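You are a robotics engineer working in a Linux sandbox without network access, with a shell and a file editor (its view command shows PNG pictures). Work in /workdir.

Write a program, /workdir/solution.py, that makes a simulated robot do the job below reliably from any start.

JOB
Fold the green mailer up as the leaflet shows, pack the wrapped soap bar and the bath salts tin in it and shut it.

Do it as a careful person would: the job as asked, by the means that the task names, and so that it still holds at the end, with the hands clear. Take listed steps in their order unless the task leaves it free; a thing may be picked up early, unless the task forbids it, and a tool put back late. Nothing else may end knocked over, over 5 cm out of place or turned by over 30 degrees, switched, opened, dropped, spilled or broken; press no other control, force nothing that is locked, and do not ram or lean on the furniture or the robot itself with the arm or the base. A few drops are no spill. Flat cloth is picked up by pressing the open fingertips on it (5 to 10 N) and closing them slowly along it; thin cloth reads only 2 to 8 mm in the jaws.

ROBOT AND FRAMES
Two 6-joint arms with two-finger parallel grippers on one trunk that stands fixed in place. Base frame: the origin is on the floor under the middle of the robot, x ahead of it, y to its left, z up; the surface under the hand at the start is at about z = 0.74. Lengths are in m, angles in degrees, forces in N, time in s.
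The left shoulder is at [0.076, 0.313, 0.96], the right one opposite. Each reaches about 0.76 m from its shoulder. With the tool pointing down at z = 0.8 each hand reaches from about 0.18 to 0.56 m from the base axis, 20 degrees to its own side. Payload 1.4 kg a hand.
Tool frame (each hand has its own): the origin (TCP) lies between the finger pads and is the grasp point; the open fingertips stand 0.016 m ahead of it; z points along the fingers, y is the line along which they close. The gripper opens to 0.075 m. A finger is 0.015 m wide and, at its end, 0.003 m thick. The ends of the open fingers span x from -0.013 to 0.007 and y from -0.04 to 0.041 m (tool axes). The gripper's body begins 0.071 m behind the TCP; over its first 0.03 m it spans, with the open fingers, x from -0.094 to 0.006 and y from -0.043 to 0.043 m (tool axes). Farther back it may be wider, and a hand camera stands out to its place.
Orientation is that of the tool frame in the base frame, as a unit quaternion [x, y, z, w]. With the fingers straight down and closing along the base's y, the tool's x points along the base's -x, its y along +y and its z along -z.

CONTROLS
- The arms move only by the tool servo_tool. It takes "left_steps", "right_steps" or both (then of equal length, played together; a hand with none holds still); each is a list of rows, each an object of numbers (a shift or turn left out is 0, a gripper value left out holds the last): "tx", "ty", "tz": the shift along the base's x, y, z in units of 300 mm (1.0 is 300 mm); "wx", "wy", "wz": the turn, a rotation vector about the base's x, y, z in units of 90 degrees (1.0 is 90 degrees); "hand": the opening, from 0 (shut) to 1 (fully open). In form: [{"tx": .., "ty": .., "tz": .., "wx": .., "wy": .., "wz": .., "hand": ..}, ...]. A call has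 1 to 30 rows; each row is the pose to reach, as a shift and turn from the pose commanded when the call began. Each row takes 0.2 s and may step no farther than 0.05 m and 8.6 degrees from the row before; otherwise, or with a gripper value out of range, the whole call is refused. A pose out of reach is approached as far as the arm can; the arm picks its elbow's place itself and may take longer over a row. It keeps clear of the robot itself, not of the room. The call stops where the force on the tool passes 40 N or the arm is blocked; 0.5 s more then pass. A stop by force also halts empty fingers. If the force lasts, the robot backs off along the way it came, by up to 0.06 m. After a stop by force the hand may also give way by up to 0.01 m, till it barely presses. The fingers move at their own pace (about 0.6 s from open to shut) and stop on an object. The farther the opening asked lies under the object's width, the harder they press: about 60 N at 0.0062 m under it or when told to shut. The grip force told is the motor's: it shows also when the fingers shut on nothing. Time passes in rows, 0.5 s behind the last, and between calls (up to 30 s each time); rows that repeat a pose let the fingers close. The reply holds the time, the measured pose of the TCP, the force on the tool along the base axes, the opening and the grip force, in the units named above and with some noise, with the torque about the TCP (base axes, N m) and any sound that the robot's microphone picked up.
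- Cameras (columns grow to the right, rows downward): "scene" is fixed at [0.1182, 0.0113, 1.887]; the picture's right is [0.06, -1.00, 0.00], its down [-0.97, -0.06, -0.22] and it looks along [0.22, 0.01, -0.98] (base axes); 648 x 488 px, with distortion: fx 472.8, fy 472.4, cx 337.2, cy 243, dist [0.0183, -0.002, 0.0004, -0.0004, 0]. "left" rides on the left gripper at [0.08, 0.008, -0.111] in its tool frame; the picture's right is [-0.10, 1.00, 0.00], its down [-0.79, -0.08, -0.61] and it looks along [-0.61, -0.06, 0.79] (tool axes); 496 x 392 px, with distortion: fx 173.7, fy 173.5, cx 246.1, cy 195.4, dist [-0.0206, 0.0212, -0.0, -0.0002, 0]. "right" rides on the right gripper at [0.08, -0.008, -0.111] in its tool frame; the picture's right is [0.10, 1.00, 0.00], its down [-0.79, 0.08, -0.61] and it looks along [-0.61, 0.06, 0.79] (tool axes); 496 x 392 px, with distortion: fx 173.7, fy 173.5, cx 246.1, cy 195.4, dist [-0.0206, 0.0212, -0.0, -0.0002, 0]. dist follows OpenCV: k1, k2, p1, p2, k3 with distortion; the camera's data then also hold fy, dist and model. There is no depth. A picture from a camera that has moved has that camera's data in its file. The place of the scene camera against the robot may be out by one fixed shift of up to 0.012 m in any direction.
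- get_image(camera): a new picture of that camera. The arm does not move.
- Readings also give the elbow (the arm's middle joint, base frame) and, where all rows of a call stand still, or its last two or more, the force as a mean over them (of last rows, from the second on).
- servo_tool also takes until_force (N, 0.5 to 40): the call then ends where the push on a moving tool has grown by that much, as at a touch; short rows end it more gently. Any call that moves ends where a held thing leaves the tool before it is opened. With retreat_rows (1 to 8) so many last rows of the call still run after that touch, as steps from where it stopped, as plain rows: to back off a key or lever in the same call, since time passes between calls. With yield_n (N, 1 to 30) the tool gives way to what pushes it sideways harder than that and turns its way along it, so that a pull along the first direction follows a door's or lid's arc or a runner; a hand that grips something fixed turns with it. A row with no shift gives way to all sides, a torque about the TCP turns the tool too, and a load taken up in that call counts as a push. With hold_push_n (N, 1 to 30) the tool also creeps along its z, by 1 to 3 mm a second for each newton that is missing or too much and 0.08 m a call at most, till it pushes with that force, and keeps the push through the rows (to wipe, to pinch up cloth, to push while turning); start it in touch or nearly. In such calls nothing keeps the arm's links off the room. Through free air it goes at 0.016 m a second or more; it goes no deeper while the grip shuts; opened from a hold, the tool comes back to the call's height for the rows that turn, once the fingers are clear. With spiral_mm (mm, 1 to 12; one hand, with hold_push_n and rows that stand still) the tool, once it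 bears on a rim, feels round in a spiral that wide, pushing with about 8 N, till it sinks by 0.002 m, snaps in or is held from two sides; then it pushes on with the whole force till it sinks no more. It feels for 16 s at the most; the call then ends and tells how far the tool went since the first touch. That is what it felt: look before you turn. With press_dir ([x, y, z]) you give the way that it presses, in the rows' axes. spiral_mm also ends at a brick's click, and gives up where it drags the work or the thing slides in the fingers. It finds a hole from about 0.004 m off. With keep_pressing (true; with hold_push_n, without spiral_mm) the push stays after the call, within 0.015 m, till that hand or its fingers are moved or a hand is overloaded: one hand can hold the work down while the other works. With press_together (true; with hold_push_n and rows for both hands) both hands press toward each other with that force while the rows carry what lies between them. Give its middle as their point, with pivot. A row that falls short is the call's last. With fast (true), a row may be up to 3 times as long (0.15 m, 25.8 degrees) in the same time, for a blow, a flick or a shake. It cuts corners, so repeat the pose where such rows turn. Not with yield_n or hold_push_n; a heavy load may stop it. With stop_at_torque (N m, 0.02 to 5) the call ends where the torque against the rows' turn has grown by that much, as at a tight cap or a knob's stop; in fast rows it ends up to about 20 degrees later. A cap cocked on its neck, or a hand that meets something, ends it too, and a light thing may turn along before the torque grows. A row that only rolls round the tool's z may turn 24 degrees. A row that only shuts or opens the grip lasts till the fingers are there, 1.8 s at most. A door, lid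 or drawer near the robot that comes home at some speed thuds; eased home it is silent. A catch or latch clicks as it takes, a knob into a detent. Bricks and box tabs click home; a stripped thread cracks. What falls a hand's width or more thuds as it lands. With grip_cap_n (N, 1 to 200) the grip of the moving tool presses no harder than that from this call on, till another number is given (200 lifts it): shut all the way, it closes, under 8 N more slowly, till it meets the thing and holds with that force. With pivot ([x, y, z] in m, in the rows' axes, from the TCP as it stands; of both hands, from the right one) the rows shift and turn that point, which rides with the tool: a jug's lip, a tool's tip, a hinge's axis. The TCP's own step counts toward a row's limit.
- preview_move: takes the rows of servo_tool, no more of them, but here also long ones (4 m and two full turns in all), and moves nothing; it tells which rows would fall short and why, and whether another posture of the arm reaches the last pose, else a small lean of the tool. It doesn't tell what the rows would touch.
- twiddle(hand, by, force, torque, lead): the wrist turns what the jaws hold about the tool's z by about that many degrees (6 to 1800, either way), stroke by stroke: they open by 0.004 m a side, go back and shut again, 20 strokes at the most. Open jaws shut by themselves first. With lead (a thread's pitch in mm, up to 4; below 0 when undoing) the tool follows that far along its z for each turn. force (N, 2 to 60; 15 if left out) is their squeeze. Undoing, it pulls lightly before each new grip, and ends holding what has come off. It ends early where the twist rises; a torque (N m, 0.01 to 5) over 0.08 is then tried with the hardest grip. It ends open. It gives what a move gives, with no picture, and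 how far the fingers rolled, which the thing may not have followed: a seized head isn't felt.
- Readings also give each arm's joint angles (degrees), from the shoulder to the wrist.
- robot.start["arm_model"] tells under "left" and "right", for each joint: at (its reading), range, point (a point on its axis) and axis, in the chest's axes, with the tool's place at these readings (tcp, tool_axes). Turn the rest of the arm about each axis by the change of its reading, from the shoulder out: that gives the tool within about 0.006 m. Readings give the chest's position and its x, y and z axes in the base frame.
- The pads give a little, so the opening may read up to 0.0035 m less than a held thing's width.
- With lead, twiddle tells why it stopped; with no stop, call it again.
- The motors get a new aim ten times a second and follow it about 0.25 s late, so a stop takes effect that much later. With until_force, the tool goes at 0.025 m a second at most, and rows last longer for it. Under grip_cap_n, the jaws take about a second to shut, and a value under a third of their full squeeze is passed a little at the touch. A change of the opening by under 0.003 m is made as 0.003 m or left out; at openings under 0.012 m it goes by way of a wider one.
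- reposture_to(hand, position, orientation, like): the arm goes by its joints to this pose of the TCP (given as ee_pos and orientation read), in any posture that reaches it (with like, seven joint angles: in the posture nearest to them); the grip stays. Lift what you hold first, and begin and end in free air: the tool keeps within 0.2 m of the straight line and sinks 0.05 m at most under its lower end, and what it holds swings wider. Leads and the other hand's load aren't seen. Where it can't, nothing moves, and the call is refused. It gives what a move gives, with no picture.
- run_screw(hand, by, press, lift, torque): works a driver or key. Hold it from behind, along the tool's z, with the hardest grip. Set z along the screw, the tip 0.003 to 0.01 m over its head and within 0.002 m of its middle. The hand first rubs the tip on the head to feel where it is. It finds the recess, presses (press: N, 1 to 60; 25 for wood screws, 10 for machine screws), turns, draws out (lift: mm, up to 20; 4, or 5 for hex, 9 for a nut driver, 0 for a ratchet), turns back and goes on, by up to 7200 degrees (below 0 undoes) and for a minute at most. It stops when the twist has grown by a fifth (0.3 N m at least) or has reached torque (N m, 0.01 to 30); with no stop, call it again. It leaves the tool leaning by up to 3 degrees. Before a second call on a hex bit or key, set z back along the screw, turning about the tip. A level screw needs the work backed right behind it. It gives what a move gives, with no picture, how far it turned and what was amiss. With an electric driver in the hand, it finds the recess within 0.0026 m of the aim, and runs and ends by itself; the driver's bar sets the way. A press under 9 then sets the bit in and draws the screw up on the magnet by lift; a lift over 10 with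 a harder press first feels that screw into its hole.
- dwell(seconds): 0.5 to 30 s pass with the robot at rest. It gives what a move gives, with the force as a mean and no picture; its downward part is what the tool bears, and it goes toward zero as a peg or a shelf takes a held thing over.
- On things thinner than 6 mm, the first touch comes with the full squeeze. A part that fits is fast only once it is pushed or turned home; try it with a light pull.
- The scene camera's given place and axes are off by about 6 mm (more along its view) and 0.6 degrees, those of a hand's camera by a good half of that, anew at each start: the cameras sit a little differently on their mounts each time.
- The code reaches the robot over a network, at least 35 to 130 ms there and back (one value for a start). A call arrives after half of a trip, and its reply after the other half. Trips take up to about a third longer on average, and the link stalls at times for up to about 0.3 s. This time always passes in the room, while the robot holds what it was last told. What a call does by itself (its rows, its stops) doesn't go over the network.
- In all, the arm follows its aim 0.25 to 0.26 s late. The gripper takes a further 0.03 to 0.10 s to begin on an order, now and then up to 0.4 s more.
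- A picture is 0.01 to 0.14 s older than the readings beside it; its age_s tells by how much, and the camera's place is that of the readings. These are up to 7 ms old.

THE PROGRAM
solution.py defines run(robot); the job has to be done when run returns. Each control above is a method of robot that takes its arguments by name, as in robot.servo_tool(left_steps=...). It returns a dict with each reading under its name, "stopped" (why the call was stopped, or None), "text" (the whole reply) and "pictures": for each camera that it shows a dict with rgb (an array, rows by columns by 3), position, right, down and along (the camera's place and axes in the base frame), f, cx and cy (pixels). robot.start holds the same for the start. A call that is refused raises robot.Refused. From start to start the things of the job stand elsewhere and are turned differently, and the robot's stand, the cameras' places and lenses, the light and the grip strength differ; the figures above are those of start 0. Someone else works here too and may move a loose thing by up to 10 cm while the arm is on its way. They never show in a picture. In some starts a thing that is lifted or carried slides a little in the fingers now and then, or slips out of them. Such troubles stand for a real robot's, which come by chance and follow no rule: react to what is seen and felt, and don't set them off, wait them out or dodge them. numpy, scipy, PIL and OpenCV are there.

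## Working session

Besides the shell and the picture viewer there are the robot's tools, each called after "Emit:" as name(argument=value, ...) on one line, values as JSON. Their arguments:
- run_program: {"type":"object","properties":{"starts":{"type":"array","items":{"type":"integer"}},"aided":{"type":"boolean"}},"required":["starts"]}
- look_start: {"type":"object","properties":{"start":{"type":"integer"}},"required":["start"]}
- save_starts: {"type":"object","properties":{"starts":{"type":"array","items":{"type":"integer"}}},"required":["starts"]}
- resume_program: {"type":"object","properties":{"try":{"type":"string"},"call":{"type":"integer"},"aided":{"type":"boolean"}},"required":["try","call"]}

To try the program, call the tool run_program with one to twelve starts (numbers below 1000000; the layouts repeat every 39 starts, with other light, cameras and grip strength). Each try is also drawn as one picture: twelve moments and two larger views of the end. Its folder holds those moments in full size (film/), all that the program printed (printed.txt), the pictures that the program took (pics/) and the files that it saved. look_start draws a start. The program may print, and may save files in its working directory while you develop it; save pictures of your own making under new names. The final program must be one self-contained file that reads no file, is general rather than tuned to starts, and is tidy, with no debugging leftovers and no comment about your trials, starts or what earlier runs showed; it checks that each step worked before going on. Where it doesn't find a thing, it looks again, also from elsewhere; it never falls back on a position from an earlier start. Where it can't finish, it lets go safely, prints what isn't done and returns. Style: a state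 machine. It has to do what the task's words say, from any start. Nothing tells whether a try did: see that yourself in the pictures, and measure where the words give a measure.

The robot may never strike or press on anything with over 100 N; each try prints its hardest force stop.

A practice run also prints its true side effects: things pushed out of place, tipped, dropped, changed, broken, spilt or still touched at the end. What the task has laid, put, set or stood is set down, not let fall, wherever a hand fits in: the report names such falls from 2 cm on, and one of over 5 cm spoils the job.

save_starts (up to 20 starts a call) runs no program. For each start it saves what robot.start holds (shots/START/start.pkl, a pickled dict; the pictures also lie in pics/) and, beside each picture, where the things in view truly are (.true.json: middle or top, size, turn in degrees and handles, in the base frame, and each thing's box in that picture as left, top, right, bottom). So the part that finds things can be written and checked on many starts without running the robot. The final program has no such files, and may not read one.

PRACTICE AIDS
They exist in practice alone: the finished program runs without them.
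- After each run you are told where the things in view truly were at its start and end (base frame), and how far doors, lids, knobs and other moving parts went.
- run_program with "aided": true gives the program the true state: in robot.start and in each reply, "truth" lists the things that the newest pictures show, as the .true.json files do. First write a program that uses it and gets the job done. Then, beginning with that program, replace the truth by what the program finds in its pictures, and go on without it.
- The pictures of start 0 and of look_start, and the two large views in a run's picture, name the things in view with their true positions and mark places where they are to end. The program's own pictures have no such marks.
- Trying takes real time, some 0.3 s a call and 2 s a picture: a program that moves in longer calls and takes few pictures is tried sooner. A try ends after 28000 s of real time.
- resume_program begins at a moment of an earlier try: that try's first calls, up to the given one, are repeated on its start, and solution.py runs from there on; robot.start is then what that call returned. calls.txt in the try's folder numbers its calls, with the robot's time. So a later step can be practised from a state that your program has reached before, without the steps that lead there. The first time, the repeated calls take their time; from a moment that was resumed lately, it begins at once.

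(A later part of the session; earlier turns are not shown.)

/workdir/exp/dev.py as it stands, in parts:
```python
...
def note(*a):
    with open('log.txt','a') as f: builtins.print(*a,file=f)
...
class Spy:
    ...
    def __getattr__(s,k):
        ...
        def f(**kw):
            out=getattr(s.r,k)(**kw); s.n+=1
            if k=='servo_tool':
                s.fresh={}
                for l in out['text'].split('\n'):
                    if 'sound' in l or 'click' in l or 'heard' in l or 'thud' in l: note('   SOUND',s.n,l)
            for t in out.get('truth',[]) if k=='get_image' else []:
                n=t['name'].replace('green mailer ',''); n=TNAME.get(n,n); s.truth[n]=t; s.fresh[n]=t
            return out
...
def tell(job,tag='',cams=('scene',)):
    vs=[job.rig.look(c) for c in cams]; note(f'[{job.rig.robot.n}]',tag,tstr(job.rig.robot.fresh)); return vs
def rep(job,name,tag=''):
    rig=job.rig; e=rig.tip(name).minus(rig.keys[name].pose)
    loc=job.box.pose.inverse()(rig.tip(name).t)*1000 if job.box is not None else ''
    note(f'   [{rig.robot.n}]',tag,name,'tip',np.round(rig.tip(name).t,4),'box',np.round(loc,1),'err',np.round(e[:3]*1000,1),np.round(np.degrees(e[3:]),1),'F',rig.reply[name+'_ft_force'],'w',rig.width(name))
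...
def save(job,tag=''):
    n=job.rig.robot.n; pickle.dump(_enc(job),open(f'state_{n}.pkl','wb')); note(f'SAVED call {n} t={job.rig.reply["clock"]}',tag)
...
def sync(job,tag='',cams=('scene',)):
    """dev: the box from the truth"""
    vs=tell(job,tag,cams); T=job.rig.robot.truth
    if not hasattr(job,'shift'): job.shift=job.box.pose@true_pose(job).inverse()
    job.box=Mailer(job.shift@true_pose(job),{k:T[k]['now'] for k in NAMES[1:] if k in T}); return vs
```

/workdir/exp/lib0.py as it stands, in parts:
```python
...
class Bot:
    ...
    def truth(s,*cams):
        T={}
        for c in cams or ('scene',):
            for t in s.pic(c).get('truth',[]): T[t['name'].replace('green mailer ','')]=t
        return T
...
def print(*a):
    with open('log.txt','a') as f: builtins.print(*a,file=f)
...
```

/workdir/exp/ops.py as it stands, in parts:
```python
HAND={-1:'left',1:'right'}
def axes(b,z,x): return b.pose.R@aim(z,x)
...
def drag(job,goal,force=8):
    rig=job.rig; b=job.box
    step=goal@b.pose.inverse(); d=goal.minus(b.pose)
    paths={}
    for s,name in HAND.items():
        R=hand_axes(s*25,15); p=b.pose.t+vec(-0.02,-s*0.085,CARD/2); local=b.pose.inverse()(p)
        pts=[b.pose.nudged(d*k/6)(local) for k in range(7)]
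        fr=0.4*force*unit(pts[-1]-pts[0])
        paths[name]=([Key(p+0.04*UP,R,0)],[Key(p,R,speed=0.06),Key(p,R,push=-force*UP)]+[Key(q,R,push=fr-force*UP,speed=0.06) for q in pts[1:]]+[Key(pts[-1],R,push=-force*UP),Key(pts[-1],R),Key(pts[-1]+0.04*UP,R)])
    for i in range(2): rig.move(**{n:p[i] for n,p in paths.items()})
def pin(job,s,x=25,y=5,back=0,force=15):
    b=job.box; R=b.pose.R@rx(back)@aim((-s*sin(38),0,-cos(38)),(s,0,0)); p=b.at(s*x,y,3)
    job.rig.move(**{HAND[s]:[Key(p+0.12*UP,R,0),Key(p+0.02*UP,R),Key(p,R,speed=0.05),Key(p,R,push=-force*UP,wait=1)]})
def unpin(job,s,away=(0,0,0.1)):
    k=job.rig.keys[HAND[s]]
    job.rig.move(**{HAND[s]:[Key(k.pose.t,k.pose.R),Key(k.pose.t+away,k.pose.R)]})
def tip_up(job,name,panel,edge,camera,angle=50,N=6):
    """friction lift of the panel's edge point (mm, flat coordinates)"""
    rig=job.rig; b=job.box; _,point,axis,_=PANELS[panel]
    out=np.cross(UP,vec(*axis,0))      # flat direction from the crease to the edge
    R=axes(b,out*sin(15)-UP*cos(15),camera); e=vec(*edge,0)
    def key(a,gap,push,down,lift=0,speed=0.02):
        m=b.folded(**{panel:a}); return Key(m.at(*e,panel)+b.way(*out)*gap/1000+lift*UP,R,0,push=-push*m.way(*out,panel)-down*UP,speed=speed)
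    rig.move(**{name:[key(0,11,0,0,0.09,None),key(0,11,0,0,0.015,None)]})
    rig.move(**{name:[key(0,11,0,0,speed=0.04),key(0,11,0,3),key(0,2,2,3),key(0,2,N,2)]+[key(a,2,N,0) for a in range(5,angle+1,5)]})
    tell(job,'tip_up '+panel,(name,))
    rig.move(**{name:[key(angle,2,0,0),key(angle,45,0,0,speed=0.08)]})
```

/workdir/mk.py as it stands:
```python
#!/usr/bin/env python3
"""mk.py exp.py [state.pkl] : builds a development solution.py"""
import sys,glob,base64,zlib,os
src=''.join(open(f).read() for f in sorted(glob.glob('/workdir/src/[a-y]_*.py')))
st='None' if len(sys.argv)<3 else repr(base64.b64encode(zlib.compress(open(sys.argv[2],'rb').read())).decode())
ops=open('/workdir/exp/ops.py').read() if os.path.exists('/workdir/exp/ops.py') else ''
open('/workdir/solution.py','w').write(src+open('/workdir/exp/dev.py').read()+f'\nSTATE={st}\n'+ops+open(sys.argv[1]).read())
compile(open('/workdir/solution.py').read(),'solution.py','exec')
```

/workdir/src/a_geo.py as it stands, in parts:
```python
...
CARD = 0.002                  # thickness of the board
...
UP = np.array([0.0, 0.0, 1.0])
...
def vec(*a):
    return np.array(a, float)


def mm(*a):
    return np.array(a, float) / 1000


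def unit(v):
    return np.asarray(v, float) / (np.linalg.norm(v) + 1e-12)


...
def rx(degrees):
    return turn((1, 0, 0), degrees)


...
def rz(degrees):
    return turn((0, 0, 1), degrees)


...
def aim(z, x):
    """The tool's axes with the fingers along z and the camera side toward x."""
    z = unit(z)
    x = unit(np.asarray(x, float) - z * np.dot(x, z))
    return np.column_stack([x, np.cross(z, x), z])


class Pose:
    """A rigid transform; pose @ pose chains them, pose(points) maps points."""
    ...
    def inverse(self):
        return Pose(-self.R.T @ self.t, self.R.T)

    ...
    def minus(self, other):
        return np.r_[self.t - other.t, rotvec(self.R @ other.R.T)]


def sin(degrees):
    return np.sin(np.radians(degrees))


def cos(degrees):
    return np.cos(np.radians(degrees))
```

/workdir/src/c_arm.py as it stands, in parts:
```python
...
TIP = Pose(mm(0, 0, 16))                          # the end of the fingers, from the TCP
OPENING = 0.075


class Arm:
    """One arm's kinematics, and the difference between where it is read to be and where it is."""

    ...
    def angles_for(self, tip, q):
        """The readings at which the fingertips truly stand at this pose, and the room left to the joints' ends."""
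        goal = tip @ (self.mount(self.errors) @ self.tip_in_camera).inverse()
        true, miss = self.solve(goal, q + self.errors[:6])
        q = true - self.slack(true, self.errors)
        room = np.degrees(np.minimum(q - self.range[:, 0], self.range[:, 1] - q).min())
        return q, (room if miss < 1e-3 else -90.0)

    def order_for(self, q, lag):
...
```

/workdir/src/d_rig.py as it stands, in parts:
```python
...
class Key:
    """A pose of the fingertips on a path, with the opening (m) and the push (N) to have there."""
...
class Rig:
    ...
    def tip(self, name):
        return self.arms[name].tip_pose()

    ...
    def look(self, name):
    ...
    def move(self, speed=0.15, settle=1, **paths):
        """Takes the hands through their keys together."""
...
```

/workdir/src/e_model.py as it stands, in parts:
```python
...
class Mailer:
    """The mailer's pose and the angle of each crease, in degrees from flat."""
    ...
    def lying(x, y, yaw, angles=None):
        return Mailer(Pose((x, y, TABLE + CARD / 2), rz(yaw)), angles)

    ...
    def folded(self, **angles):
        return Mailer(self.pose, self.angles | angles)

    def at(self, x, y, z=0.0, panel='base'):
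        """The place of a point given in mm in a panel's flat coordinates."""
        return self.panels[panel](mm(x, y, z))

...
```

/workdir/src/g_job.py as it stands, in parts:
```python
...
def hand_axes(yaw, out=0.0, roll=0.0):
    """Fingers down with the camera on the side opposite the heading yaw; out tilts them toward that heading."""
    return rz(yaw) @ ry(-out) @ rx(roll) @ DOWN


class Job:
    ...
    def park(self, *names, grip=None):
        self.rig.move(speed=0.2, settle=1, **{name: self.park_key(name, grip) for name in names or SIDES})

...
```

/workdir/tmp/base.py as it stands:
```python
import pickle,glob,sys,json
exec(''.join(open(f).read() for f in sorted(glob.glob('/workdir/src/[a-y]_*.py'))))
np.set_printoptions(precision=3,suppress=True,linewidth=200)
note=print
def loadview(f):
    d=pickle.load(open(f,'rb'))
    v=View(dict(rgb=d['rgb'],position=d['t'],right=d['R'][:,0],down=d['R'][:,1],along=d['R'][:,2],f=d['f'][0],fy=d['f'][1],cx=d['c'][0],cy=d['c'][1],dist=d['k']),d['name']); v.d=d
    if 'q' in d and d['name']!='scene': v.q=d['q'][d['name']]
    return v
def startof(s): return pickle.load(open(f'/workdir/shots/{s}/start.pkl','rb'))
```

```bash
cd /workdir && python3 - <<'E'
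s=open('exp/ops.py').read()
s=s.replace("""    for i in range(2): rig.move(**{n:p[i] for n,p in paths.items()})""","""    rig.move(**{n:p[0]+p[1][:2] for n,p in paths.items()}); rep(job,'left'); rep(job,'right')
    rig.move(**{n:p[1][2:-3] for n,p in paths.items()}); rep(job,'left'); rep(job,'right'); tell(job,'dragging')
    rig.move(**{n:p[1][-3:] for n,p in paths.items()})""")
s=s.replace("""def pin(job,s,x=25,y=5,back=0,force=15):
    b=job.box; R=b.pose.R@rx(back)@aim((-s*sin(38),0,-cos(38)),(s,0,0)); p=b.at(s*x,y,3)""","""def pin(job,s,x=25,y=5,back=0,force=15,R=None):
    b=job.box; R=b.pose.R@rx(back)@aim((-s*sin(38),0,-cos(38)),(s,0,0)) if R is None else R; p=b.at(s*x,y,3)""")
s=s.replace("def tip_up(job,name,panel,edge,camera,angle=50,N=6):","def tip_up(job,name,panel,edge,camera,angle=50,N=6,pitch=0):")
s=s.replace("R=axes(b,out*sin(15)-UP*cos(15),camera)","R=axes(b,out*sin(15)-UP*cos(15)-np.tan(np.radians(pitch))*vec(*camera),camera)")
open('exp/ops.py','w').write(s)
E
cat > exp/e13.py <<'E'
def main(job):
    rig=job.rig; sync(job)
    for f in (8,5):
        drag(job,Mailer.lying(0.35,0,-90).pose,f); sync(job,'dragged'); note(job.box.pose.t,job.box.yaw)
    job.park(); sync(job); save(job)
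    b=job.box
    pin(job,1,30,180,R=hand_axes(30,25)); rep(job,'right')
    tip_up(job,'left','wingL',(-135.5,185),(0,-1,0),45,pitch=15); tell(job,'released',('left','scene'))
    unpin(job,1,(0,0,0.04)); pin(job,1,25,-20,15,18); sync(job); b=job.box; save(job)
    R=b.pose.R@rz(20)@aim((sin(58),0,-cos(58)),(0,-1,0))
    def arc(a,y=136,x=-66): return Key(b.folded(back=a).at(x,y,-4,'back'),R,0)
    rig.move(left=[Key(b.at(-155,170,25),R,0),Key(b.at(-155,170,3),R,speed=0.05),Key(b.at(-110,175,3),R,speed=0.05),Key(b.at(-66,175,8),R,speed=0.04)]); tell(job,'under',('left','scene')); rep(job,'left')
    rig.move(speed=0.05,left=[arc(15,160),arc(25,136)]); tell(job,25,('left','scene')); rep(job,'left')
    a0=25
    for a1 in (55,90,115):
        rig.move(speed=0.06,left=[arc(a) for a in range(a0,a1+1,5)]); a0=a1; tell(job,a1,('left','scene')); rep(job,'left')
    save(job)
    unpin(job,1,(-0.06,-0.15,0.08)); tell(job,'unpinned',('left','scene'))
    for a1 in (145,170):
        rig.move(speed=0.06,left=[arc(a) for a in range(a0,a1+1,5)]); a0=a1; tell(job,a1,('left','scene')); rep(job,'left')
    rig.move(speed=0.1,left=[arc(a) for a in range(170,54,-5)]+[arc(55,136,-170)]); tell(job,'released',('left','scene'))
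E
./mk.py exp/e13.py runs/008_start8/state_36.pkl
```

```text
(no output)
```

Emit:
resume_program(try="008_start8", call=36, aided=true)

```text
start 8: the program ran to its end; ended at 70 s after 14 calls; force stops 0; side effects: pillow box lid is still touched; picture: runs/017_start8/film.png
truly, at the start (base frame, m): green mailer middle [0.437, -0.01, 0.741], turned -93.0 degrees; wrapped soap bar middle [0.572, 0.149, 0.749], turned -123.0 degrees; green mailer inside top [0.441, -0.011, 0.742], turned -93.0 degrees; bath salts tin middle [0.582, -0.338, 0.749], turned 94.0 degrees; green mailer left inner wall middle [0.447, 0.178, 0.741], turned to 0.0 degrees (shut 90.0, open 0.0); green mailer left wall top middle [0.445, 0.145, 0.741], turned to 0.0 degrees (shut 90.0, open 0.0); green mailer right inner wall middle [0.428, -0.198, 0.741], turned to 0.0 degrees (shut 90.0, open 0.0); green mailer left front ear middle [0.358, 0.107, 0.741], turned to -0.0 degrees (shut 90.0, open 0.0); green mailer left outer wall middle [0.443, 0.111, 0.741], turned to -0.0 degrees (shut 90.0, open 0.0); green mailer right wall top middle [0.43, -0.165, 0.741], turned to 0.0 degrees (shut 90.0, open 0.0)
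truly, at the end (base frame, m): green mailer middle [0.369, 0.002, 0.741], turned -92.0 degrees; wrapped soap bar middle [0.559, 0.167, 0.749], turned -153.0 degrees; green mailer inside top [0.373, 0.002, 0.742], turned -92.0 degrees; bath salts tin middle [0.582, -0.338, 0.749], turned 94.0 degrees; green mailer lid middle [0.542, -0.005, 0.741], turned to 0.0 degrees (shut 90.0, open 0.0); green mailer right lid wing middle [0.539, -0.111, 0.741], turned to 0.1 degrees (shut 90.0, open 0.0); green mailer tuck flap middle [0.625, -0.008, 0.741], turned to 0.0 degrees (shut 90.0, open 0.0); green mailer back wall middle [0.456, -0.001, 0.741], turned to -0.0 degrees (shut 90.0, open 0.0); green mailer right back ear middle [0.45, -0.114, 0.741], turned to 0.0 degrees (shut 90.0, open 0.0); green mailer left lid wing middle [0.548, 0.101, 0.741], turned to 0.3 degrees (shut 90.0, open 0.0); green mailer left back ear middle [0.459, 0.112, 0.741], turned to 0.0 degrees (shut 90.0, open 0.0); green mailer right outer wall middle [0.364, -0.119, 0.741], turned to 0.0 degrees (shut 90.0, open 0.0); green mailer right wall top middle [0.363, -0.153, 0.741], turned to 0.0 degrees (shut 90.0, open 0.0); green mailer right inner wall middle [0.361, -0.185, 0.741], turned to 0.0 degrees (shut 90.0, open 0.0); green mailer left outer wall middle [0.374, 0.124, 0.741], turned to -0.0 degrees (shut 90.0, open 0.0); green mailer left wall top middle [0.376, 0.158, 0.741], turned to 0.0 degrees (shut 90.0, open 0.0)
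truly, parts that move: green mailer left inner wall turns from 90 (shut) to 0 (open) degrees: 0 at the start, 0 to 0 on the way, 0 at the end; green mailer left wall top turns from 90 (shut) to 0 (open) degrees: 0 at the start, 0 to 0 on the way, 0 at the end; green mailer right inner wall turns from 90 (shut) to 0 (open) degrees: 0 at the start, 0 to 0 on the way, 0 at the end; green mailer left front ear turns from 90 (shut) to 0 (open) degrees: -0 at the start, -0 to -0 on the way, 0 at the end; green mailer left outer wall turns from 90 (shut) to 0 (open) degrees: -0 at the start, -0 to -0 on the way, -0 at the end; green mailer right wall top turns from 90 (shut) to 0 (open) degrees: 0 at the start, 0 to 0 on the way, 0 at the end; green mailer right front ear turns from 90 (shut) to 0 (open) degrees: -0 at the start, -0 to -0 on the way, 0 at the end; green mailer right outer wall turns from 90 (shut) to 0 (open) degrees: -0 at the start, -0 to -0 on the way, 0 at the end
```

```bash
cd /workdir && ./lg 200
```

```text
== /workdir/runs/017_start8
[37]  M [0.437, -0.01, 0.741] yaw -93.0 tilt 0 
   [38]  left tip [0.4094 0.0686 0.7414] box [-85.3 -29.5   0.4] err [-3.6  2.2 -0.6] [0.5 0.6 0. ] F [-0.4, 0.6, 11.2] w 0.0
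   [38]  right tip [ 0.4091 -0.1051  0.7413] box [ 88.  -17.9   0.3] err [-3.9 -1.5 -0.7] [-0.2  0.8  0.3] F [-0.8, -0.9, 11.1] w 0.0
   [39]  left tip [0.3262 0.0869 0.7422] box [ -97.9 -113.8    1.2] err [1.9 3.5 0.2] [ 0.5 -0.4  0.3] F [5.1, -0.8, 6.6] w 0.0
   [39]  right tip [ 0.3368 -0.0894  0.7432] box [ 77.2 -91.1   2.2] err [ 1.  -3.2  1.2] [-0.4 -0.  -0. ] F [5.8, 0.4, 6.7] w 0.0
[40] dragging M [0.378, -0.001, 0.741] yaw -93.0 tilt 0 
[42] dragged M [0.377, -0.001, 0.741] yaw -93.0 tilt 0 
[ 0.3732 -0.0085  0.741 ] -93.91532943680726
   [43]  left tip [0.3495 0.0792 0.7427] box [-85.9 -29.6   1.7] err [-3.7  2.7  0.7] [0.5 0.5 0. ] F [-2.4, 1.3, 9.7] w 0.0
   [43]  right tip [ 0.3497 -0.096   0.743 ] box [ 88.8 -17.4   2. ] err [-3.4 -2.4  1. ] [-0.6  0.5  0. ] F [-2.0, 0.7, 7.7] w 0.0
   [44]  left tip [0.3308 0.0825 0.7432] box [-88.  -48.5   2.2] err [ 6.6 -0.9  1.2] [-0.4 -1.1  0.3] F [4.7, -1.2, 4.1] w 0.0
   [44]  right tip [ 0.3406 -0.0901  0.7438] box [ 83.6 -26.9   2.8] err [ 4.8 -4.   1.8] [-0.5 -0.8  0.1] F [5.9, -0.5, 4.7] w 0.0
[45] dragging M [0.37, 0.002, 0.741] yaw -92.0 tilt 0 
[47] dragged M [0.369, 0.003, 0.741] yaw -92.0 tilt 0 
[ 0.3653 -0.0044  0.741 ] -93.25740248771756
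[49]  M [0.369, 0.003, 0.741] yaw -92.0 tilt 0 
SAVED call 49 t=63.6 
   [50]  right tip [ 0.5362 -0.0471  0.737 ] box [ 32.9 173.1  -4. ] err [-7.1 -2.5 -7. ] [-0.7  1.4  0.2] F [-2.5, -2.1, 16.8] w 0.0
Traceback (most recent call last):
  File "solution.py", line 745, in run
    try: main(job)
         ~~~~^^^^^
  File "solution.py", line 804, in main
    tip_up(job,'left','wingL',(-135.5,185),(0,-1,0),45,pitch=15); tell(job,'released',('left','scene'))
    ~~~~~~^^^^^^^^^^^^^^^^^^^^^^^^^^^^^^^^^^^^^^^^^^^^^^^^^^^^^^
  File "solution.py", line 793, in tip_up
    rig.move(**{name:[key(0,11,0,0,0.09,None),key(0,11,0,0,0.015,None)]})
    ~~~~~~~~^^^^^^^^^^^^^^^^^^^^^^^^^^^^^^^^^^^^^^^^^^^^^^^^^^^^^^^^^^^^^
  File "solution.py", line 353, in move
    orders = {name: self.orders(name, r + r[-1:] * settle) for name, r in rows.items()}
                    ~~~~~~~~~~~^^^^^^^^^^^^^^^^^^^^^^^^^^^
  File "solution.py", line 341, in orders
    raise Trouble(f'the {name} hand cannot reach {np.round(pose.t, 3)}')
<run_path>.Trouble: the left hand cannot reach [0.558 0.131 0.831]

SAVED call 50 t=69.6 end
```

```bash
cd /workdir && cat > exp/e14.py <<'E'
def main(job):
    rig=job.rig; sgn=-1
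    for force,speed,out,w in ((8,0.06,15,0),(3,0.06,15,0),(8,0.015,15,0),(8,0.15,15,0),(16,0.06,15,0),(8,0.06,0,0),(8,0.06,15,0.05),(8,0.06,35,0)):
        sync(job); b=job.box; d=vec(sgn*0.06,0,0); sgn=-sgn
        P={}
        for s,name in HAND.items():
            R=hand_axes(s*25,out); p=b.pose.t+vec(-0.02,-s*0.085,CARD/2); fr=0.4*force*unit(d)
            P[name]=[[Key(p+0.02*UP,R,w),Key(p,R,speed=0.06),Key(p,R,push=-force*UP)]]+[[Key(p+d*k/2,R,push=fr-force*UP,speed=speed)] for k in (1,2)]+[[Key(p+d,R,push=-force*UP),Key(p+d,R),Key(p+d+0.02*UP,R)]]
        note('force',force,'speed',speed,'out',out,'w',w)
        for i in range(4):
            rig.move(**{n:p[i] for n,p in P.items()}); rig.look('scene')
            note('   ',(rig.tip('left').t*1000).round(1),(rig.tip('right').t*1000).round(1),rig.robot.truth['green mailer']['centre'],rig.reply['left_ft_force'],rig.reply['right_ft_force'])
E
./mk.py exp/e14.py runs/017_start8/state_49.pkl; cat runs/017_start8/calls.txt | tail -18
```

```text
33 41.0 s get_image
34 43.1 s servo_tool
35 45.8 s get_image
36 45.9 s get_image
37 46.0 s get_image
38 50.4 s servo_tool
39 53.6 s servo_tool
40 53.6 s get_image
41 55.2 s servo_tool
42 55.3 s get_image
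43 57.3 s servo_tool
44 59.2 s servo_tool
45 59.3 s get_image
46 60.9 s servo_tool
47 61.0 s get_image
48 63.6 s servo_tool
49 63.6 s get_image
50 69.6 s servo_tool
```

Emit:
resume_program(try="017_start8", call=49, aided=true)

```text
start 8: the program ran to its end; ended at 79 s after 20 calls; force stops 1, the hardest at 40 N; side effects: pillow box is still touched; pillow box right side is still touched; picture: runs/018_start8/film.png
truly, at the start (base frame, m): green mailer middle [0.437, -0.01, 0.741], turned -93.0 degrees; wrapped soap bar middle [0.572, 0.149, 0.749], turned -123.0 degrees; green mailer inside top [0.441, -0.011, 0.742], turned -93.0 degrees; bath salts tin middle [0.582, -0.338, 0.749], turned 94.0 degrees; green mailer left inner wall middle [0.447, 0.178, 0.741], turned to 0.0 degrees (shut 90.0, open 0.0); green mailer left wall top middle [0.445, 0.145, 0.741], turned to 0.0 degrees (shut 90.0, open 0.0); green mailer right inner wall middle [0.428, -0.198, 0.741], turned to 0.0 degrees (shut 90.0, open 0.0); green mailer left front ear middle [0.358, 0.107, 0.741], turned to -0.0 degrees (shut 90.0, open 0.0); green mailer left outer wall middle [0.443, 0.111, 0.741], turned to -0.0 degrees (shut 90.0, open 0.0); green mailer right wall top middle [0.43, -0.165, 0.741], turned to 0.0 degrees (shut 90.0, open 0.0)
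truly, at the end (base frame, m): green mailer middle [0.385, 0.003, 0.741], turned -92.0 degrees; wrapped soap bar middle [0.559, 0.167, 0.749], turned -153.0 degrees; green mailer inside top [0.389, 0.003, 0.742], turned -92.0 degrees; bath salts tin middle [0.582, -0.338, 0.749], turned 94.0 degrees; green mailer right outer wall middle [0.381, -0.119, 0.741], turned to 0.0 degrees (shut 90.0, open 0.0); green mailer left outer wall middle [0.389, 0.125, 0.741], turned to -0.0 degrees (shut 90.0, open 0.0); green mailer right wall top middle [0.379, -0.152, 0.741], turned to 0.0 degrees (shut 90.0, open 0.0); green mailer left wall top middle [0.391, 0.158, 0.741], turned to 0.0 degrees (shut 90.0, open 0.0); green mailer left front ear middle [0.304, 0.119, 0.741], turned to 0.0 degrees (shut 90.0, open 0.0); green mailer right back ear middle [0.466, -0.113, 0.741], turned to 0.0 degrees (shut 90.0, open 0.0); green mailer right front ear middle [0.296, -0.107, 0.741], turned to 0.0 degrees (shut 90.0, open 0.0); green mailer right inner wall middle [0.378, -0.185, 0.741], turned to 0.0 degrees (shut 90.0, open 0.0); green mailer left inner wall middle [0.392, 0.191, 0.741], turned to 0.0 degrees (shut 90.0, open 0.0); green mailer left back ear middle [0.474, 0.113, 0.741], turned to 0.1 degrees (shut 90.0, open 0.0); green mailer front wall middle [0.298, 0.006, 0.741], turned to 0.0 degrees (shut 90.0, open 0.0); green mailer back wall middle [0.472, 0.0, 0.741], turned to 0.0 degrees (shut 90.0, open 0.0)
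truly, parts that move: green mailer left inner wall turns from 90 (shut) to 0 (open) degrees: 0 at the start, 0 to 0 on the way, 0 at the end; green mailer left wall top turns from 90 (shut) to 0 (open) degrees: 0 at the start, 0 to 0 on the way, 0 at the end; green mailer right inner wall turns from 90 (shut) to 0 (open) degrees: 0 at the start, 0 to 0 on the way, 0 at the end; green mailer left front ear turns from 90 (shut) to 0 (open) degrees: -0 at the start, -0 to -0 on the way, 0 at the end; green mailer left outer wall turns from 90 (shut) to 0 (open) degrees: -0 at the start, -0 to -0 on the way, -0 at the end; green mailer right wall top turns from 90 (shut) to 0 (open) degrees: 0 at the start, 0 to 0 on the way, 0 at the end; green mailer right front ear turns from 90 (shut) to 0 (open) degrees: -0 at the start, -0 to -0 on the way, 0 at the end; green mailer right outer wall turns from 90 (shut) to 0 (open) degrees: -0 at the start, -0 to -0 on the way, 0 at the end
```

```bash
cd /workdir && ./lg 200
```

```text
== /workdir/runs/018_start8
[50]  M [0.369, 0.003, 0.741] yaw -92.0 tilt 0 
force 8 speed 0.06 out 15 w 0
    [341.8  82.  742.3] [343.  -91.  742.7] [0.369, 0.002, 0.741] [0.4, 0.1, 12.8] [0.8, -0.4, 12.3]
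    [318.8  81.5 743. ] [320.  -90.  743.5] [0.355, 0.002, 0.741] [5.0, -0.5, 7.1] [6.0, 1.2, 6.5]
    [310.3  81.1 743.4] [314.3 -90.  743.4] [0.349, 0.002, 0.741] [4.8, -1.2, 5.5] [6.2, 1.5, 6.8]
    [306.5  82.3 761.3] [310.3 -89.7 758.7] [0.348, 0.002, 0.741] [0.5, 0.9, -2.1] [-0.3, 0.0, -3.9]
[59]  M [0.348, 0.002, 0.741] yaw -93.0 tilt 0 
force 3 speed 0.06 out 15 w 0
    [339.6  81.9 743. ] [344.9 -88.8 743.3] [0.348, 0.002, 0.741] [-0.3, -0.2, 7.5] [-0.3, -0.4, 6.8]
    [368.5  80.3 742.9] [370.5 -88.9 743. ] [0.367, 0.002, 0.741] [-3.9, 2.3, 4.9] [-4.7, -1.6, 6.5]
    [401.8  78.3 742.4] [404.1 -86.6 742.4] [0.385, 0.003, 0.741] [-5.2, 2.1, 4.7] [-5.8, -2.2, 5.9]
    [401.8  78.  760.7] [405.3 -86.6 758.6] [0.385, 0.003, 0.741] [0.2, 0.9, -1.9] [-0.9, -1.0, -2.9]
[68]  M [0.385, 0.003, 0.741] yaw -92.0 tilt 0 
force 8 speed 0.015 out 15 w 0
Traceback (most recent call last):
  File "solution.py", line 745, in run
    try: main(job)
         ~~~~^^^^^
  File "solution.py", line 807, in main
    rig.move(**{n:p[i] for n,p in P.items()}); rig.look('scene')
    ~~~~~~~~^^^^^^^^^^^^^^^^^^^^^^^^^^^^^^^^^
  File "solution.py", line 356, in move
    self.send(orders)
    ~~~~~~~~~^^^^^^^^
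  File "solution.py", line 384, in send
    raise Trouble(f"a move was stopped: {self.reply['stopped']}")
<run_path>.Trouble: a move was stopped: stopped in row 5 (left hand): the force on the tool passed its limit at 40 N (the readings are from after the stop); the commanded pose is now the measured one

SAVED call 69 t=79.3 end
```

```bash
cd /workdir && cat > exp/e15.py <<'E'
def main(job):
    rig=job.rig; arm=rig.arms['left']
    def prev(poses):
        rows=[]
        for p in poses:
            st=(p@TIP.inverse()).minus(arm.ordered)/np.repeat([0.3,np.pi/2],3)
            rows.append(dict(zip(('tx','ty','tz','wx','wy','wz'),map(float,st))))
        return rig.robot.preview_move(left_steps=rows)['text']
    for y in (0.08,0.0,0.2):
      for yaw,out in ((-25,15),(0,0),(0,25),(-90,0),(-90,30)):
        R=hand_axes(yaw,out)
        note(y,yaw,out,prev([Pose((0.38,y,0.85),R)]+[Pose((x,y,0.745),R) for x in np.arange(0.38,0.14,-0.01)]))
E
./mk.py exp/e15.py runs/017_start8/state_49.pkl; python3 -c "
import pickle;d=pickle.load(open('shots/8/start.pkl','rb'));print(d['text']);print(d.keys())"
```

```text
clock: 0.0
left_ee_pos: [0.2743, 0.443, 0.9796]
left_orientation: [-0.006, 1.0, 0.003, -0.005]
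left_ft_force: [0.9, 0.2, 0.1]
left_torque: [0.03, 0.02, 0.02]
left_width: 0.0751
left_gripper_force: 0.0
left_joint angles: [-28.7, 5.4, 0.0, 99.1, 75.8, 90.6, -28.0]
left_elbow: [0.0991, 0.3209, 1.2229]
right_ee_pos: [0.3048, -0.5483, 0.9527]
right_orientation: [0.006, 1.0, -0.007, 0.001]
right_ft_force: [-0.6, 0.0, 0.0]
right_torque: [-0.02, 0.01, -0.03]
right_width: 0.0751
right_gripper_force: 0.1
right_joint angles: [-40.5, 23.8, 0.0, 81.9, 73.7, 90.5, -39.9]
right_elbow: [0.1558, -0.382, 1.2021]
chest position: [0.0002, -0.0001, 0.9599]
chest axes: [[1.0, -0.0002, 0.0], [0.0002, 1.0, 0.0], [0.0, 0.0, 1.0]]
dict_keys(['stopped', 'text', 'clock', 'left_ee_pos', 'left_orientation', 'left_ft_force', 'left_torque', 'left_width', 'left_gripper_force', 'left_joint angles', 'left_elbow', 'right_ee_pos', 'right_orientation', 'right_ft_force', 'right_torque', 'right_width', 'right_gripper_force', 'right_joint angles', 'right_elbow', 'chest position', 'chest axes', 'pictures', 'arm_model'])
```

Emit:
resume_program(try="017_start8", call=49, aided=true)

```text
start 8: the program ran to its end; ended at 64 s after 15 calls; force stops 0; side effects: none; picture: runs/019_start8/film.png
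truly, at the start (base frame, m): green mailer middle [0.437, -0.01, 0.741], turned -93.0 degrees; wrapped soap bar middle [0.572, 0.149, 0.749], turned -123.0 degrees; green mailer inside top [0.441, -0.011, 0.742], turned -93.0 degrees; bath salts tin middle [0.582, -0.338, 0.749], turned 94.0 degrees; green mailer left inner wall middle [0.447, 0.178, 0.741], turned to 0.0 degrees (shut 90.0, open 0.0); green mailer left wall top middle [0.445, 0.145, 0.741], turned to 0.0 degrees (shut 90.0, open 0.0); green mailer right inner wall middle [0.428, -0.198, 0.741], turned to 0.0 degrees (shut 90.0, open 0.0); green mailer left front ear middle [0.358, 0.107, 0.741], turned to -0.0 degrees (shut 90.0, open 0.0); green mailer left outer wall middle [0.443, 0.111, 0.741], turned to -0.0 degrees (shut 90.0, open 0.0); green mailer right wall top middle [0.43, -0.165, 0.741], turned to 0.0 degrees (shut 90.0, open 0.0)
truly, at the end (base frame, m): green mailer middle [0.369, 0.003, 0.741], turned -92.0 degrees; wrapped soap bar middle [0.559, 0.167, 0.749], turned -153.0 degrees; green mailer inside top [0.373, 0.002, 0.742], turned -92.0 degrees; bath salts tin middle [0.582, -0.338, 0.749], turned 94.0 degrees; green mailer right inner wall middle [0.361, -0.185, 0.741], turned to 0.0 degrees (shut 90.0, open 0.0); green mailer left inner wall middle [0.377, 0.19, 0.741], turned to 0.0 degrees (shut 90.0, open 0.0); green mailer right wall top middle [0.363, -0.153, 0.741], turned to 0.0 degrees (shut 90.0, open 0.0); green mailer left wall top middle [0.376, 0.158, 0.741], turned to 0.0 degrees (shut 90.0, open 0.0); green mailer left front ear middle [0.289, 0.119, 0.741], turned to 0.0 degrees (shut 90.0, open 0.0); green mailer right front ear middle [0.279, -0.107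, 0.741], turned to 0.0 degrees (shut 90.0, open 0.0); green mailer right outer wall middle [0.364, -0.119, 0.741], turned to -0.0 degrees (shut 90.0, open 0.0); green mailer left outer wall middle [0.374, 0.124, 0.741], turned to 0.0 degrees (shut 90.0, open 0.0); green mailer right back ear middle [0.45, -0.114, 0.741], turned to 0.0 degrees (shut 90.0, open 0.0); green mailer left back ear middle [0.459, 0.112, 0.741], turned to 0.0 degrees (shut 90.0, open 0.0); green mailer right lid wing middle [0.539, -0.111, 0.741], turned to 0.0 degrees (shut 90.0, open 0.0); green mailer front wall middle [0.283, 0.006, 0.741], turned to 0.0 degrees (shut 90.0, open 0.0)
truly, parts that move: green mailer left inner wall turns from 90 (shut) to 0 (open) degrees: 0 at the start, 0 to 0 on the way, 0 at the end; green mailer left wall top turns from 90 (shut) to 0 (open) degrees: 0 at the start, 0 to 0 on the way, 0 at the end; green mailer right inner wall turns from 90 (shut) to 0 (open) degrees: 0 at the start, 0 to 0 on the way, 0 at the end; green mailer left front ear turns from 90 (shut) to 0 (open) degrees: -0 at the start, -0 to -0 on the way, 0 at the end; green mailer left outer wall turns from 90 (shut) to 0 (open) degrees: -0 at the start, -0 to -0 on the way, 0 at the end; green mailer right wall top turns from 90 (shut) to 0 (open) degrees: 0 at the start, 0 to 0 on the way, 0 at the end; green mailer right front ear turns from 90 (shut) to 0 (open) degrees: 0 at the start, 0 to 0 on the way, 0 at the end; green mailer right outer wall turns from 90 (shut) to 0 (open) degrees: -0 at the start, -0 to -0 on the way, -0 at the end
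```

```bash
cd /workdir && ./lg 420 | head -70
```

```text
== /workdir/runs/019_start8
0.08 -25 15 left hand would fall short: row 12, 13, 14, 15, 16, 17, 18, 19, 20, 21, 22, 23, 24, 25 (row 12: the arm would meet the robot's body; short by 0.006 m and 0.0 degrees; no clear posture reaches the last pose from here)
0.08 0 0 left hand would fall short: row 24, 25 (row 24: the arm would meet the robot's body; short by 0.011 m and 0.0 degrees; no clear posture reaches the last pose from here)
0.08 0 25 left hand would fall short: row 9, 10, 11, 12, 13, 14, 15, 16, 17, 18, 19, 20, 21, 22, 23, 24, 25 (row 9: the arm would meet the robot's body; short by 0.005 m and 0.0 degrees; no clear posture reaches the last pose from here)
0.08 -90 0 left hand would fall short: row 20, 21, 22, 23, 24, 25 (row 20: the arm would meet the robot's body; short by 0.007 m and 0.0 degrees; no clear posture reaches the last pose from here)
0.08 -90 30 left hand would fall short: row 20, 21, 22, 23, 24, 25 (row 20: the arm would meet the robot's body; short by 0.004 m and 0.0 degrees; no clear posture reaches the last pose from here)
0.0 -25 15 left hand would fall short: row 12, 13, 14, 15, 16, 17, 18, 19, 20, 21, 22, 23, 24, 25 (row 12: the arm would meet the robot's body; short by 0.006 m and 0.0 degrees; no clear posture reaches the last pose from here)
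0.0 0 0 left hand would fall short: row 24, 25 (row 24: the arm would meet the robot's body; short by 0.011 m and 0.0 degrees; no clear posture reaches the last pose from here)
0.0 0 25 left hand would fall short: row 9, 10, 11, 12, 13, 14, 15, 16, 17, 18, 19, 20, 21, 22, 23, 24, 25 (row 9: the arm would meet the robot's body; short by 0.005 m and 0.0 degrees; no clear posture reaches the last pose from here)
0.0 -90 0 left hand would fall short: row 20, 21, 22, 23, 24, 25 (row 20: the arm would meet the robot's body; short by 0.007 m and 0.0 degrees; no clear posture reaches the last pose from here)
0.0 -90 30 left hand would fall short: row 20, 21, 22, 23, 24, 25 (row 20: the arm would meet the robot's body; short by 0.004 m and 0.0 degrees; no clear posture reaches the last pose from here)
0.2 -25 15 left hand would fall short: row 12, 13, 14, 15, 16, 17, 18, 19, 20, 21, 22, 23, 24, 25 (row 12: the arm would meet the robot's body; short by 0.006 m and 0.0 degrees; no clear posture reaches the last pose from here)
0.2 0 0 left hand would fall short: row 22, 23, 24, 25 (row 22: the arm would meet the robot's body; short by 0.011 m and 0.0 degrees; no clear posture reaches the last pose from here)
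0.2 0 25 left hand would fall short: row 9, 10, 11, 12, 13, 14, 15, 16, 17, 18, 19, 20, 21, 22, 23, 24, 25 (row 9: the arm would meet the robot's body; short by 0.006 m and 0.0 degrees; no clear posture reaches the last pose from here)
0.2 -90 0 left hand would fall short: row 20, 21, 22, 23, 24, 25 (row 20: the arm would meet the robot's body; short by 0.007 m and 0.0 degrees; no clear posture reaches the last pose from here)
0.2 -90 30 left hand would fall short: row 20, 21, 22, 23, 24, 25 (row 20: the arm would meet the robot's body; short by 0.004 m and 0.0 degrees; no clear posture reaches the last pose from here)
SAVED call 64 t=63.6 end
```

```bash
cd /workdir && cat > exp/e15.py <<'E'
import re
def main(job):
    rig=job.rig; arm=rig.arms['left']; out=[]
    def prev(poses):
        rows=[]
        for p in poses:
            st=(p@TIP.inverse()).minus(arm.ordered)/np.repeat([0.3,np.pi/2],3)
            rows.append(dict(zip(('tx','ty','tz','wx','wy','wz'),map(float,st))))
        return rig.robot.preview_move(left_steps=rows)['text']
    for z in (0.745,0.80,0.87,0.94):
      for yaw in (30,0,-30,-60,-90,-120):
        line=[]
        for tilt in (-15,0,10,20,30,45,60,75):
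            R=hand_axes(yaw,tilt); xs=np.arange(0.44,0.145,-0.01)[:29]
            if tilt<0: xs=xs-0.08
            if tilt>25: xs=xs+0.08
            t=prev([Pose((xs[0],0.08,z+0.05),R)]+[Pose((x,0.08,z),R) for x in xs])
            m=re.search(r'\(row (\d+): ([^;]*); short by ([\d.]+) m',t)
            if m and 'body' in m[2] and int(m[1])>2: x=xs[int(m[1])-2]+float(m[3]); line.append(f'{x:.3f}'); out.append((x,z,yaw,tilt))
            else: line.append('  ?  ' if m else ' free')
        note(z,yaw,*line)
    pickle.dump(out,open('limits.pkl','wb'))
E
./mk.py exp/e15.py runs/017_start8/state_49.pkl
```

```text
(no output)
```

Emit:
resume_program(try="017_start8", call=49)

```text
start 8: the program ran to its end; ended at 73 s after 192 calls; force stops 0; side effects: none; picture: runs/020_start8/film.png
truly, at the start (base frame, m): green mailer middle [0.437, -0.01, 0.741], turned -93.0 degrees; wrapped soap bar middle [0.572, 0.149, 0.749], turned -123.0 degrees; green mailer inside top [0.441, -0.011, 0.742], turned -93.0 degrees; bath salts tin middle [0.582, -0.338, 0.749], turned 94.0 degrees; green mailer left inner wall middle [0.447, 0.178, 0.741], turned to 0.0 degrees (shut 90.0, open 0.0); green mailer left wall top middle [0.445, 0.145, 0.741], turned to 0.0 degrees (shut 90.0, open 0.0); green mailer right inner wall middle [0.428, -0.198, 0.741], turned to 0.0 degrees (shut 90.0, open 0.0); green mailer left front ear middle [0.358, 0.107, 0.741], turned to -0.0 degrees (shut 90.0, open 0.0); green mailer left outer wall middle [0.443, 0.111, 0.741], turned to -0.0 degrees (shut 90.0, open 0.0); green mailer right wall top middle [0.43, -0.165, 0.741], turned to 0.0 degrees (shut 90.0, open 0.0)
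truly, at the end (base frame, m): green mailer middle [0.369, 0.003, 0.741], turned -92.0 degrees; wrapped soap bar middle [0.559, 0.167, 0.749], turned -153.0 degrees; green mailer inside top [0.373, 0.002, 0.742], turned -92.0 degrees; bath salts tin middle [0.582, -0.338, 0.749], turned 94.0 degrees; green mailer right inner wall middle [0.361, -0.185, 0.741], turned to 0.0 degrees (shut 90.0, open 0.0); green mailer left inner wall middle [0.377, 0.19, 0.741], turned to 0.0 degrees (shut 90.0, open 0.0); green mailer right wall top middle [0.363, -0.153, 0.741], turned to 0.0 degrees (shut 90.0, open 0.0); green mailer left wall top middle [0.376, 0.158, 0.741], turned to 0.0 degrees (shut 90.0, open 0.0); green mailer left front ear middle [0.289, 0.119, 0.741], turned to 0.0 degrees (shut 90.0, open 0.0); green mailer right front ear middle [0.279, -0.107, 0.741], turned to 0.0 degrees (shut 90.0, open 0.0); green mailer right outer wall middle [0.364, -0.119, 0.741], turned to -0.0 degrees (shut 90.0, open 0.0); green mailer left outer wall middle [0.374, 0.124, 0.741], turned to 0.0 degrees (shut 90.0, open 0.0); green mailer right back ear middle [0.45, -0.114, 0.741], turned to 0.0 degrees (shut 90.0, open 0.0); green mailer left back ear middle [0.459, 0.112, 0.741], turned to 0.0 degrees (shut 90.0, open 0.0); green mailer right lid wing middle [0.539, -0.111, 0.741], turned to 0.0 degrees (shut 90.0, open 0.0); green mailer front wall middle [0.283, 0.006, 0.741], turned to 0.0 degrees (shut 90.0, open 0.0)
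truly, parts that move: green mailer left inner wall turns from 90 (shut) to 0 (open) degrees: 0 at the start, 0 to 0 on the way, 0 at the end; green mailer left wall top turns from 90 (shut) to 0 (open) degrees: 0 at the start, 0 to 0 on the way, 0 at the end; green mailer right inner wall turns from 90 (shut) to 0 (open) degrees: 0 at the start, 0 to 0 on the way, 0 at the end; green mailer left front ear turns from 90 (shut) to 0 (open) degrees: -0 at the start, -0 to -0 on the way, 0 at the end; green mailer left outer wall turns from 90 (shut) to 0 (open) degrees: -0 at the start, -0 to -0 on the way, 0 at the end; green mailer right wall top turns from 90 (shut) to 0 (open) degrees: 0 at the start, 0 to 0 on the way, 0 at the end; green mailer right front ear turns from 90 (shut) to 0 (open) degrees: 0 at the start, 0 to 0 on the way, 0 at the end; green mailer right outer wall turns from 90 (shut) to 0 (open) degrees: -0 at the start, -0 to -0 on the way, -0 at the end
```

```bash
cd /workdir && ./lg 420 | head -70; python3 - <<'E'
exec(open('tmp/base.py').read())
a=Arm('left',startof(8)); print(np.degrees(a.range)); print(a.tcp.inverse()(a.points)*1000); print(a.points); print(a.axes)
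E
```

```text
== /workdir/runs/020_start8
0.745 30 0.166 0.186 0.271 0.296 0.309 0.317 0.309 0.341
0.745 0 0.157 0.171 0.282 0.307 0.322 0.330 0.329 0.421
0.745 -30 0.169 0.188 0.266 0.289 0.301 0.306 0.309   ?  
0.745 -60 0.188 0.199 0.222 0.236  free 0.245   ?     ?  
0.745 -90 0.208 0.208 0.208 0.208  free  free  free 0.251
0.745 -120 0.255 0.245 0.237 0.228  free   ?     ?     ?  
0.8 30 0.171 0.179 0.189 0.199  free 0.321 0.324   ?  
0.8 0 0.170 0.171 0.182 0.192  free 0.335 0.339 0.321
0.8 -30 0.171 0.179 0.189 0.199  free 0.311 0.316   ?  
0.8 -60 0.176 0.184 0.189 0.196  free 0.251   ?     ?  
0.8 -90 0.188 0.184 0.184 0.185  free  free  free  free
0.8 -120 0.240 0.212 0.199 0.190   ?     ?     ?     ?  
0.87 30  free  free  free  free  free  free 0.323   ?  
0.87 0   ?    free  free  free  free  free 0.336 0.334
0.87 -30   ?     ?    free  free  free  free 0.314 0.311
0.87 -60   ?    free  free  free  free  free 0.251   ?  
0.87 -90  free  free  free  free  free  free  free  free
0.87 -120  free  free  free  free   ?     ?     ?     ?  
0.94 30   ?     ?     ?    free   ?    free   ?     ?  
0.94 0   ?     ?     ?    free  free  free  free  free
0.94 -30   ?     ?     ?    free  free  free  free  free
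0.94 -60   ?     ?     ?    free  free  free  free  free
0.94 -90   ?     ?     ?    free   ?    free  free  free
0.94 -120   ?     ?     ?     ?     ?     ?     ?     ?  
SAVED call 241 t=63.6 end
[[-148.  173.]
 [ -88.  118.]
 [   2.  175.]
 [ -88.   88.]
 [   2.  178.]
 [-118.  118.]]
[[ 215.461 -140.561   61.841]
 [ 198.154 -130.94    20.821]
 [ 178.952 -117.759 -242.112]
 [ -43.677    0.641 -240.352]
 [ -78.957   18.571 -166.296]
 [ -44.077    0.004 -131.052]]
[[0.06  0.3   0.919]
 [0.078 0.309 0.96 ]
 [0.1   0.321 1.223]
 [0.321 0.443 1.219]
 [0.355 0.461 1.145]
 [0.32  0.443 1.11 ]]
[[ 0.     0.    -1.   ]
 [-0.481  0.877  0.   ]
 [-0.481  0.877  0.   ]
 [-0.481  0.877  0.   ]
 [ 0.877  0.481 -0.006]
 [ 0.01  -0.006  1.   ]]
```

```bash
cd /workdir && python3 - <<'E'
s=open('src/c_arm.py').read()
s=s.replace("""OPENING = 0.075
""","""OPENING = 0.075
BODY_FRONT, BODY_TOP = 0.172, 0.852               # the robot's own platform, which the hands keep clear of
HAND_BALLS = np.array([mm(0, 0, 0, 6), mm(80, 0, -127, 24), mm(-10, 40, -90, 8), mm(-10, -40, -90, 8),
                       mm(-90, 40, -90, 8), mm(-90, -40, -90, 8), mm(-44, 0, -150, 38), mm(-44, 0, -250, 38)])
""")
s=s.replace("""        return q, (room if miss < 1e-3 else -90.0)
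""","""        balls = tip(HAND_BALLS[:, :3]) - HAND_BALLS[:, 3:]
        clear = np.maximum(balls[:, 0] - BODY_FRONT, balls[:, 2] - BODY_TOP).min()
        return q, (min(room, clear * 1000) if miss < 1e-3 else -90.0)
""")
open('src/c_arm.py','w').write(s)
s=open('exp/dev.py').read()
s=s.replace("""if 'sound' in l or 'click' in l or 'heard' in l or 'thud' in l: note('   SOUND',s.n,l)""","""if not l.startswith(('clock','left_','right_','chest','left joints','right joints')): note('   TEXT',s.n,l)""")
open('exp/dev.py','w').write(s)
E
cat > exp/e14.py <<'E'
def main(job):
    rig=job.rig; sgn=1
    for force,speed,out,w,rot in ((8,0.06,0,0,0),(8,0.015,0,0,0),(8,0.15,0,0,0),(16,0.06,0,0,0),(3,0.06,0,0,0),(8,0.06,0,0.05,0),(8,0.06,20,0,0),(8,0.06,-10,0,0),(8,0.06,0,0,1),(8,0.06,0,0,1)):
        sync(job); b=job.box; d0=vec(sgn*0.05,0,0); sgn=-sgn
        P={}
        for s,name in HAND.items():
            d=d0*(s if rot else 1)
            R=hand_axes(s*45,out); p=b.at(s*180,0,1); fr=0.5*force*unit(d)
            P[name]=[[Key(p+0.02*UP,R,w),Key(p,R,speed=0.06),Key(p,R,push=-force*UP)]]+[[Key(p+d*k/2,R,push=fr-force*UP,speed=speed)] for k in (1,2)]+[[Key(p+d,R,push=-force*UP),Key(p+d,R),Key(p+d+0.02*UP,R)]]
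        note('force',force,'speed',speed,'out',out,'w',w,'rot',rot)
        for i in range(4):
            rig.move(**{n:p[i] for n,p in P.items()})
            if i==3: break
            rig.look('scene'); T=rig.robot.truth
            note('   ',(rig.tip('left').t*1000).round(1),(rig.tip('right').t*1000).round(1),T['innerL']['centre'][0],T['innerR']['centre'][0],T['green mailer']['centre'],T['green mailer']['yaw'],rig.reply['left_ft_force'],rig.reply['right_ft_force'])
    note(rig.robot.servo_tool(left_steps=[dict(tx=-0.1*k) for k in range(1,9)])['text'])
E
./mk.py exp/e14.py runs/017_start8/state_49.pkl
```

```text
(no output)
```

Emit:
resume_program(try="017_start8", call=49, aided=true)

```text
start 8: the program ran to its end; ended at 132 s after 81 calls; force stops 0; side effects: none; picture: runs/021_start8/film.png
truly, at the start (base frame, m): green mailer middle [0.437, -0.01, 0.741], turned -93.0 degrees; wrapped soap bar middle [0.572, 0.149, 0.749], turned -123.0 degrees; green mailer inside top [0.441, -0.011, 0.742], turned -93.0 degrees; bath salts tin middle [0.582, -0.338, 0.749], turned 94.0 degrees; green mailer left inner wall middle [0.447, 0.178, 0.741], turned to 0.0 degrees (shut 90.0, open 0.0); green mailer left wall top middle [0.445, 0.145, 0.741], turned to 0.0 degrees (shut 90.0, open 0.0); green mailer right inner wall middle [0.428, -0.198, 0.741], turned to 0.0 degrees (shut 90.0, open 0.0); green mailer left front ear middle [0.358, 0.107, 0.741], turned to -0.0 degrees (shut 90.0, open 0.0); green mailer left outer wall middle [0.443, 0.111, 0.741], turned to -0.0 degrees (shut 90.0, open 0.0); green mailer right wall top middle [0.43, -0.165, 0.741], turned to 0.0 degrees (shut 90.0, open 0.0)
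truly, at the end (base frame, m): green mailer middle [0.366, -0.002, 0.741], turned -97.0 degrees; wrapped soap bar middle [0.558, 0.187, 0.749], turned -175.0 degrees; green mailer inside top [0.37, -0.003, 0.742], turned -97.0 degrees; bath salts tin middle [0.582, -0.338, 0.749], turned 94.0 degrees; green mailer right inner wall middle [0.345, -0.189, 0.741], turned to 0.1 degrees (shut 90.0, open 0.0); green mailer right wall top middle [0.348, -0.157, 0.741], turned to -0.1 degrees (shut 90.0, open 0.0); green mailer right outer wall middle [0.352, -0.124, 0.741], turned to -0.0 degrees (shut 90.0, open 0.0); green mailer right front ear middle [0.268, -0.105, 0.741], turned to 0.0 degrees (shut 90.0, open 0.0); green mailer right back ear middle [0.438, -0.125, 0.741], turned to 0.0 degrees (shut 90.0, open 0.0); green mailer left front ear middle [0.295, 0.12, 0.741], turned to 0.0 degrees (shut 90.0, open 0.0); green mailer right lid wing middle [0.527, -0.128, 0.741], turned to 0.0 degrees (shut 90.0, open 0.0); green mailer left wall top middle [0.384, 0.152, 0.741], turned to -0.1 degrees (shut 90.0, open 0.0); green mailer front wall middle [0.28, 0.008, 0.741], turned to 0.0 degrees (shut 90.0, open 0.0); green mailer left inner wall middle [0.388, 0.185, 0.741], turned to 0.1 degrees (shut 90.0, open 0.0); green mailer back wall middle [0.453, -0.012, 0.741], turned to -0.0 degrees (shut 90.0, open 0.0); green mailer left outer wall middle [0.381, 0.119, 0.741], turned to -0.0 degrees (shut 90.0, open 0.0)
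truly, parts that move: green mailer left inner wall turns from 90 (shut) to 0 (open) degrees: 0 at the start, 0 to 0.3 on the way, 0.1 at the end; green mailer left wall top turns from 90 (shut) to 0 (open) degrees: 0 at the start, -0.2 to 0 on the way, -0.1 at the end; green mailer right inner wall turns from 90 (shut) to 0 (open) degrees: 0 at the start, 0 to 0.2 on the way, 0.1 at the end; green mailer left front ear turns from 90 (shut) to 0 (open) degrees: -0 at the start, -0 to -0 on the way, 0 at the end; green mailer left outer wall turns from 90 (shut) to 0 (open) degrees: -0 at the start, -0.1 to -0 on the way, -0 at the end; green mailer right wall top turns from 90 (shut) to 0 (open) degrees: 0 at the start, -0.2 to 0 on the way, -0.1 at the end; green mailer right front ear turns from 90 (shut) to 0 (open) degrees: 0 at the start, 0 to 0 on the way, 0 at the end; green mailer right outer wall turns from 90 (shut) to 0 (open) degrees: -0 at the start, -0 to -0 on the way, -0 at the end
```

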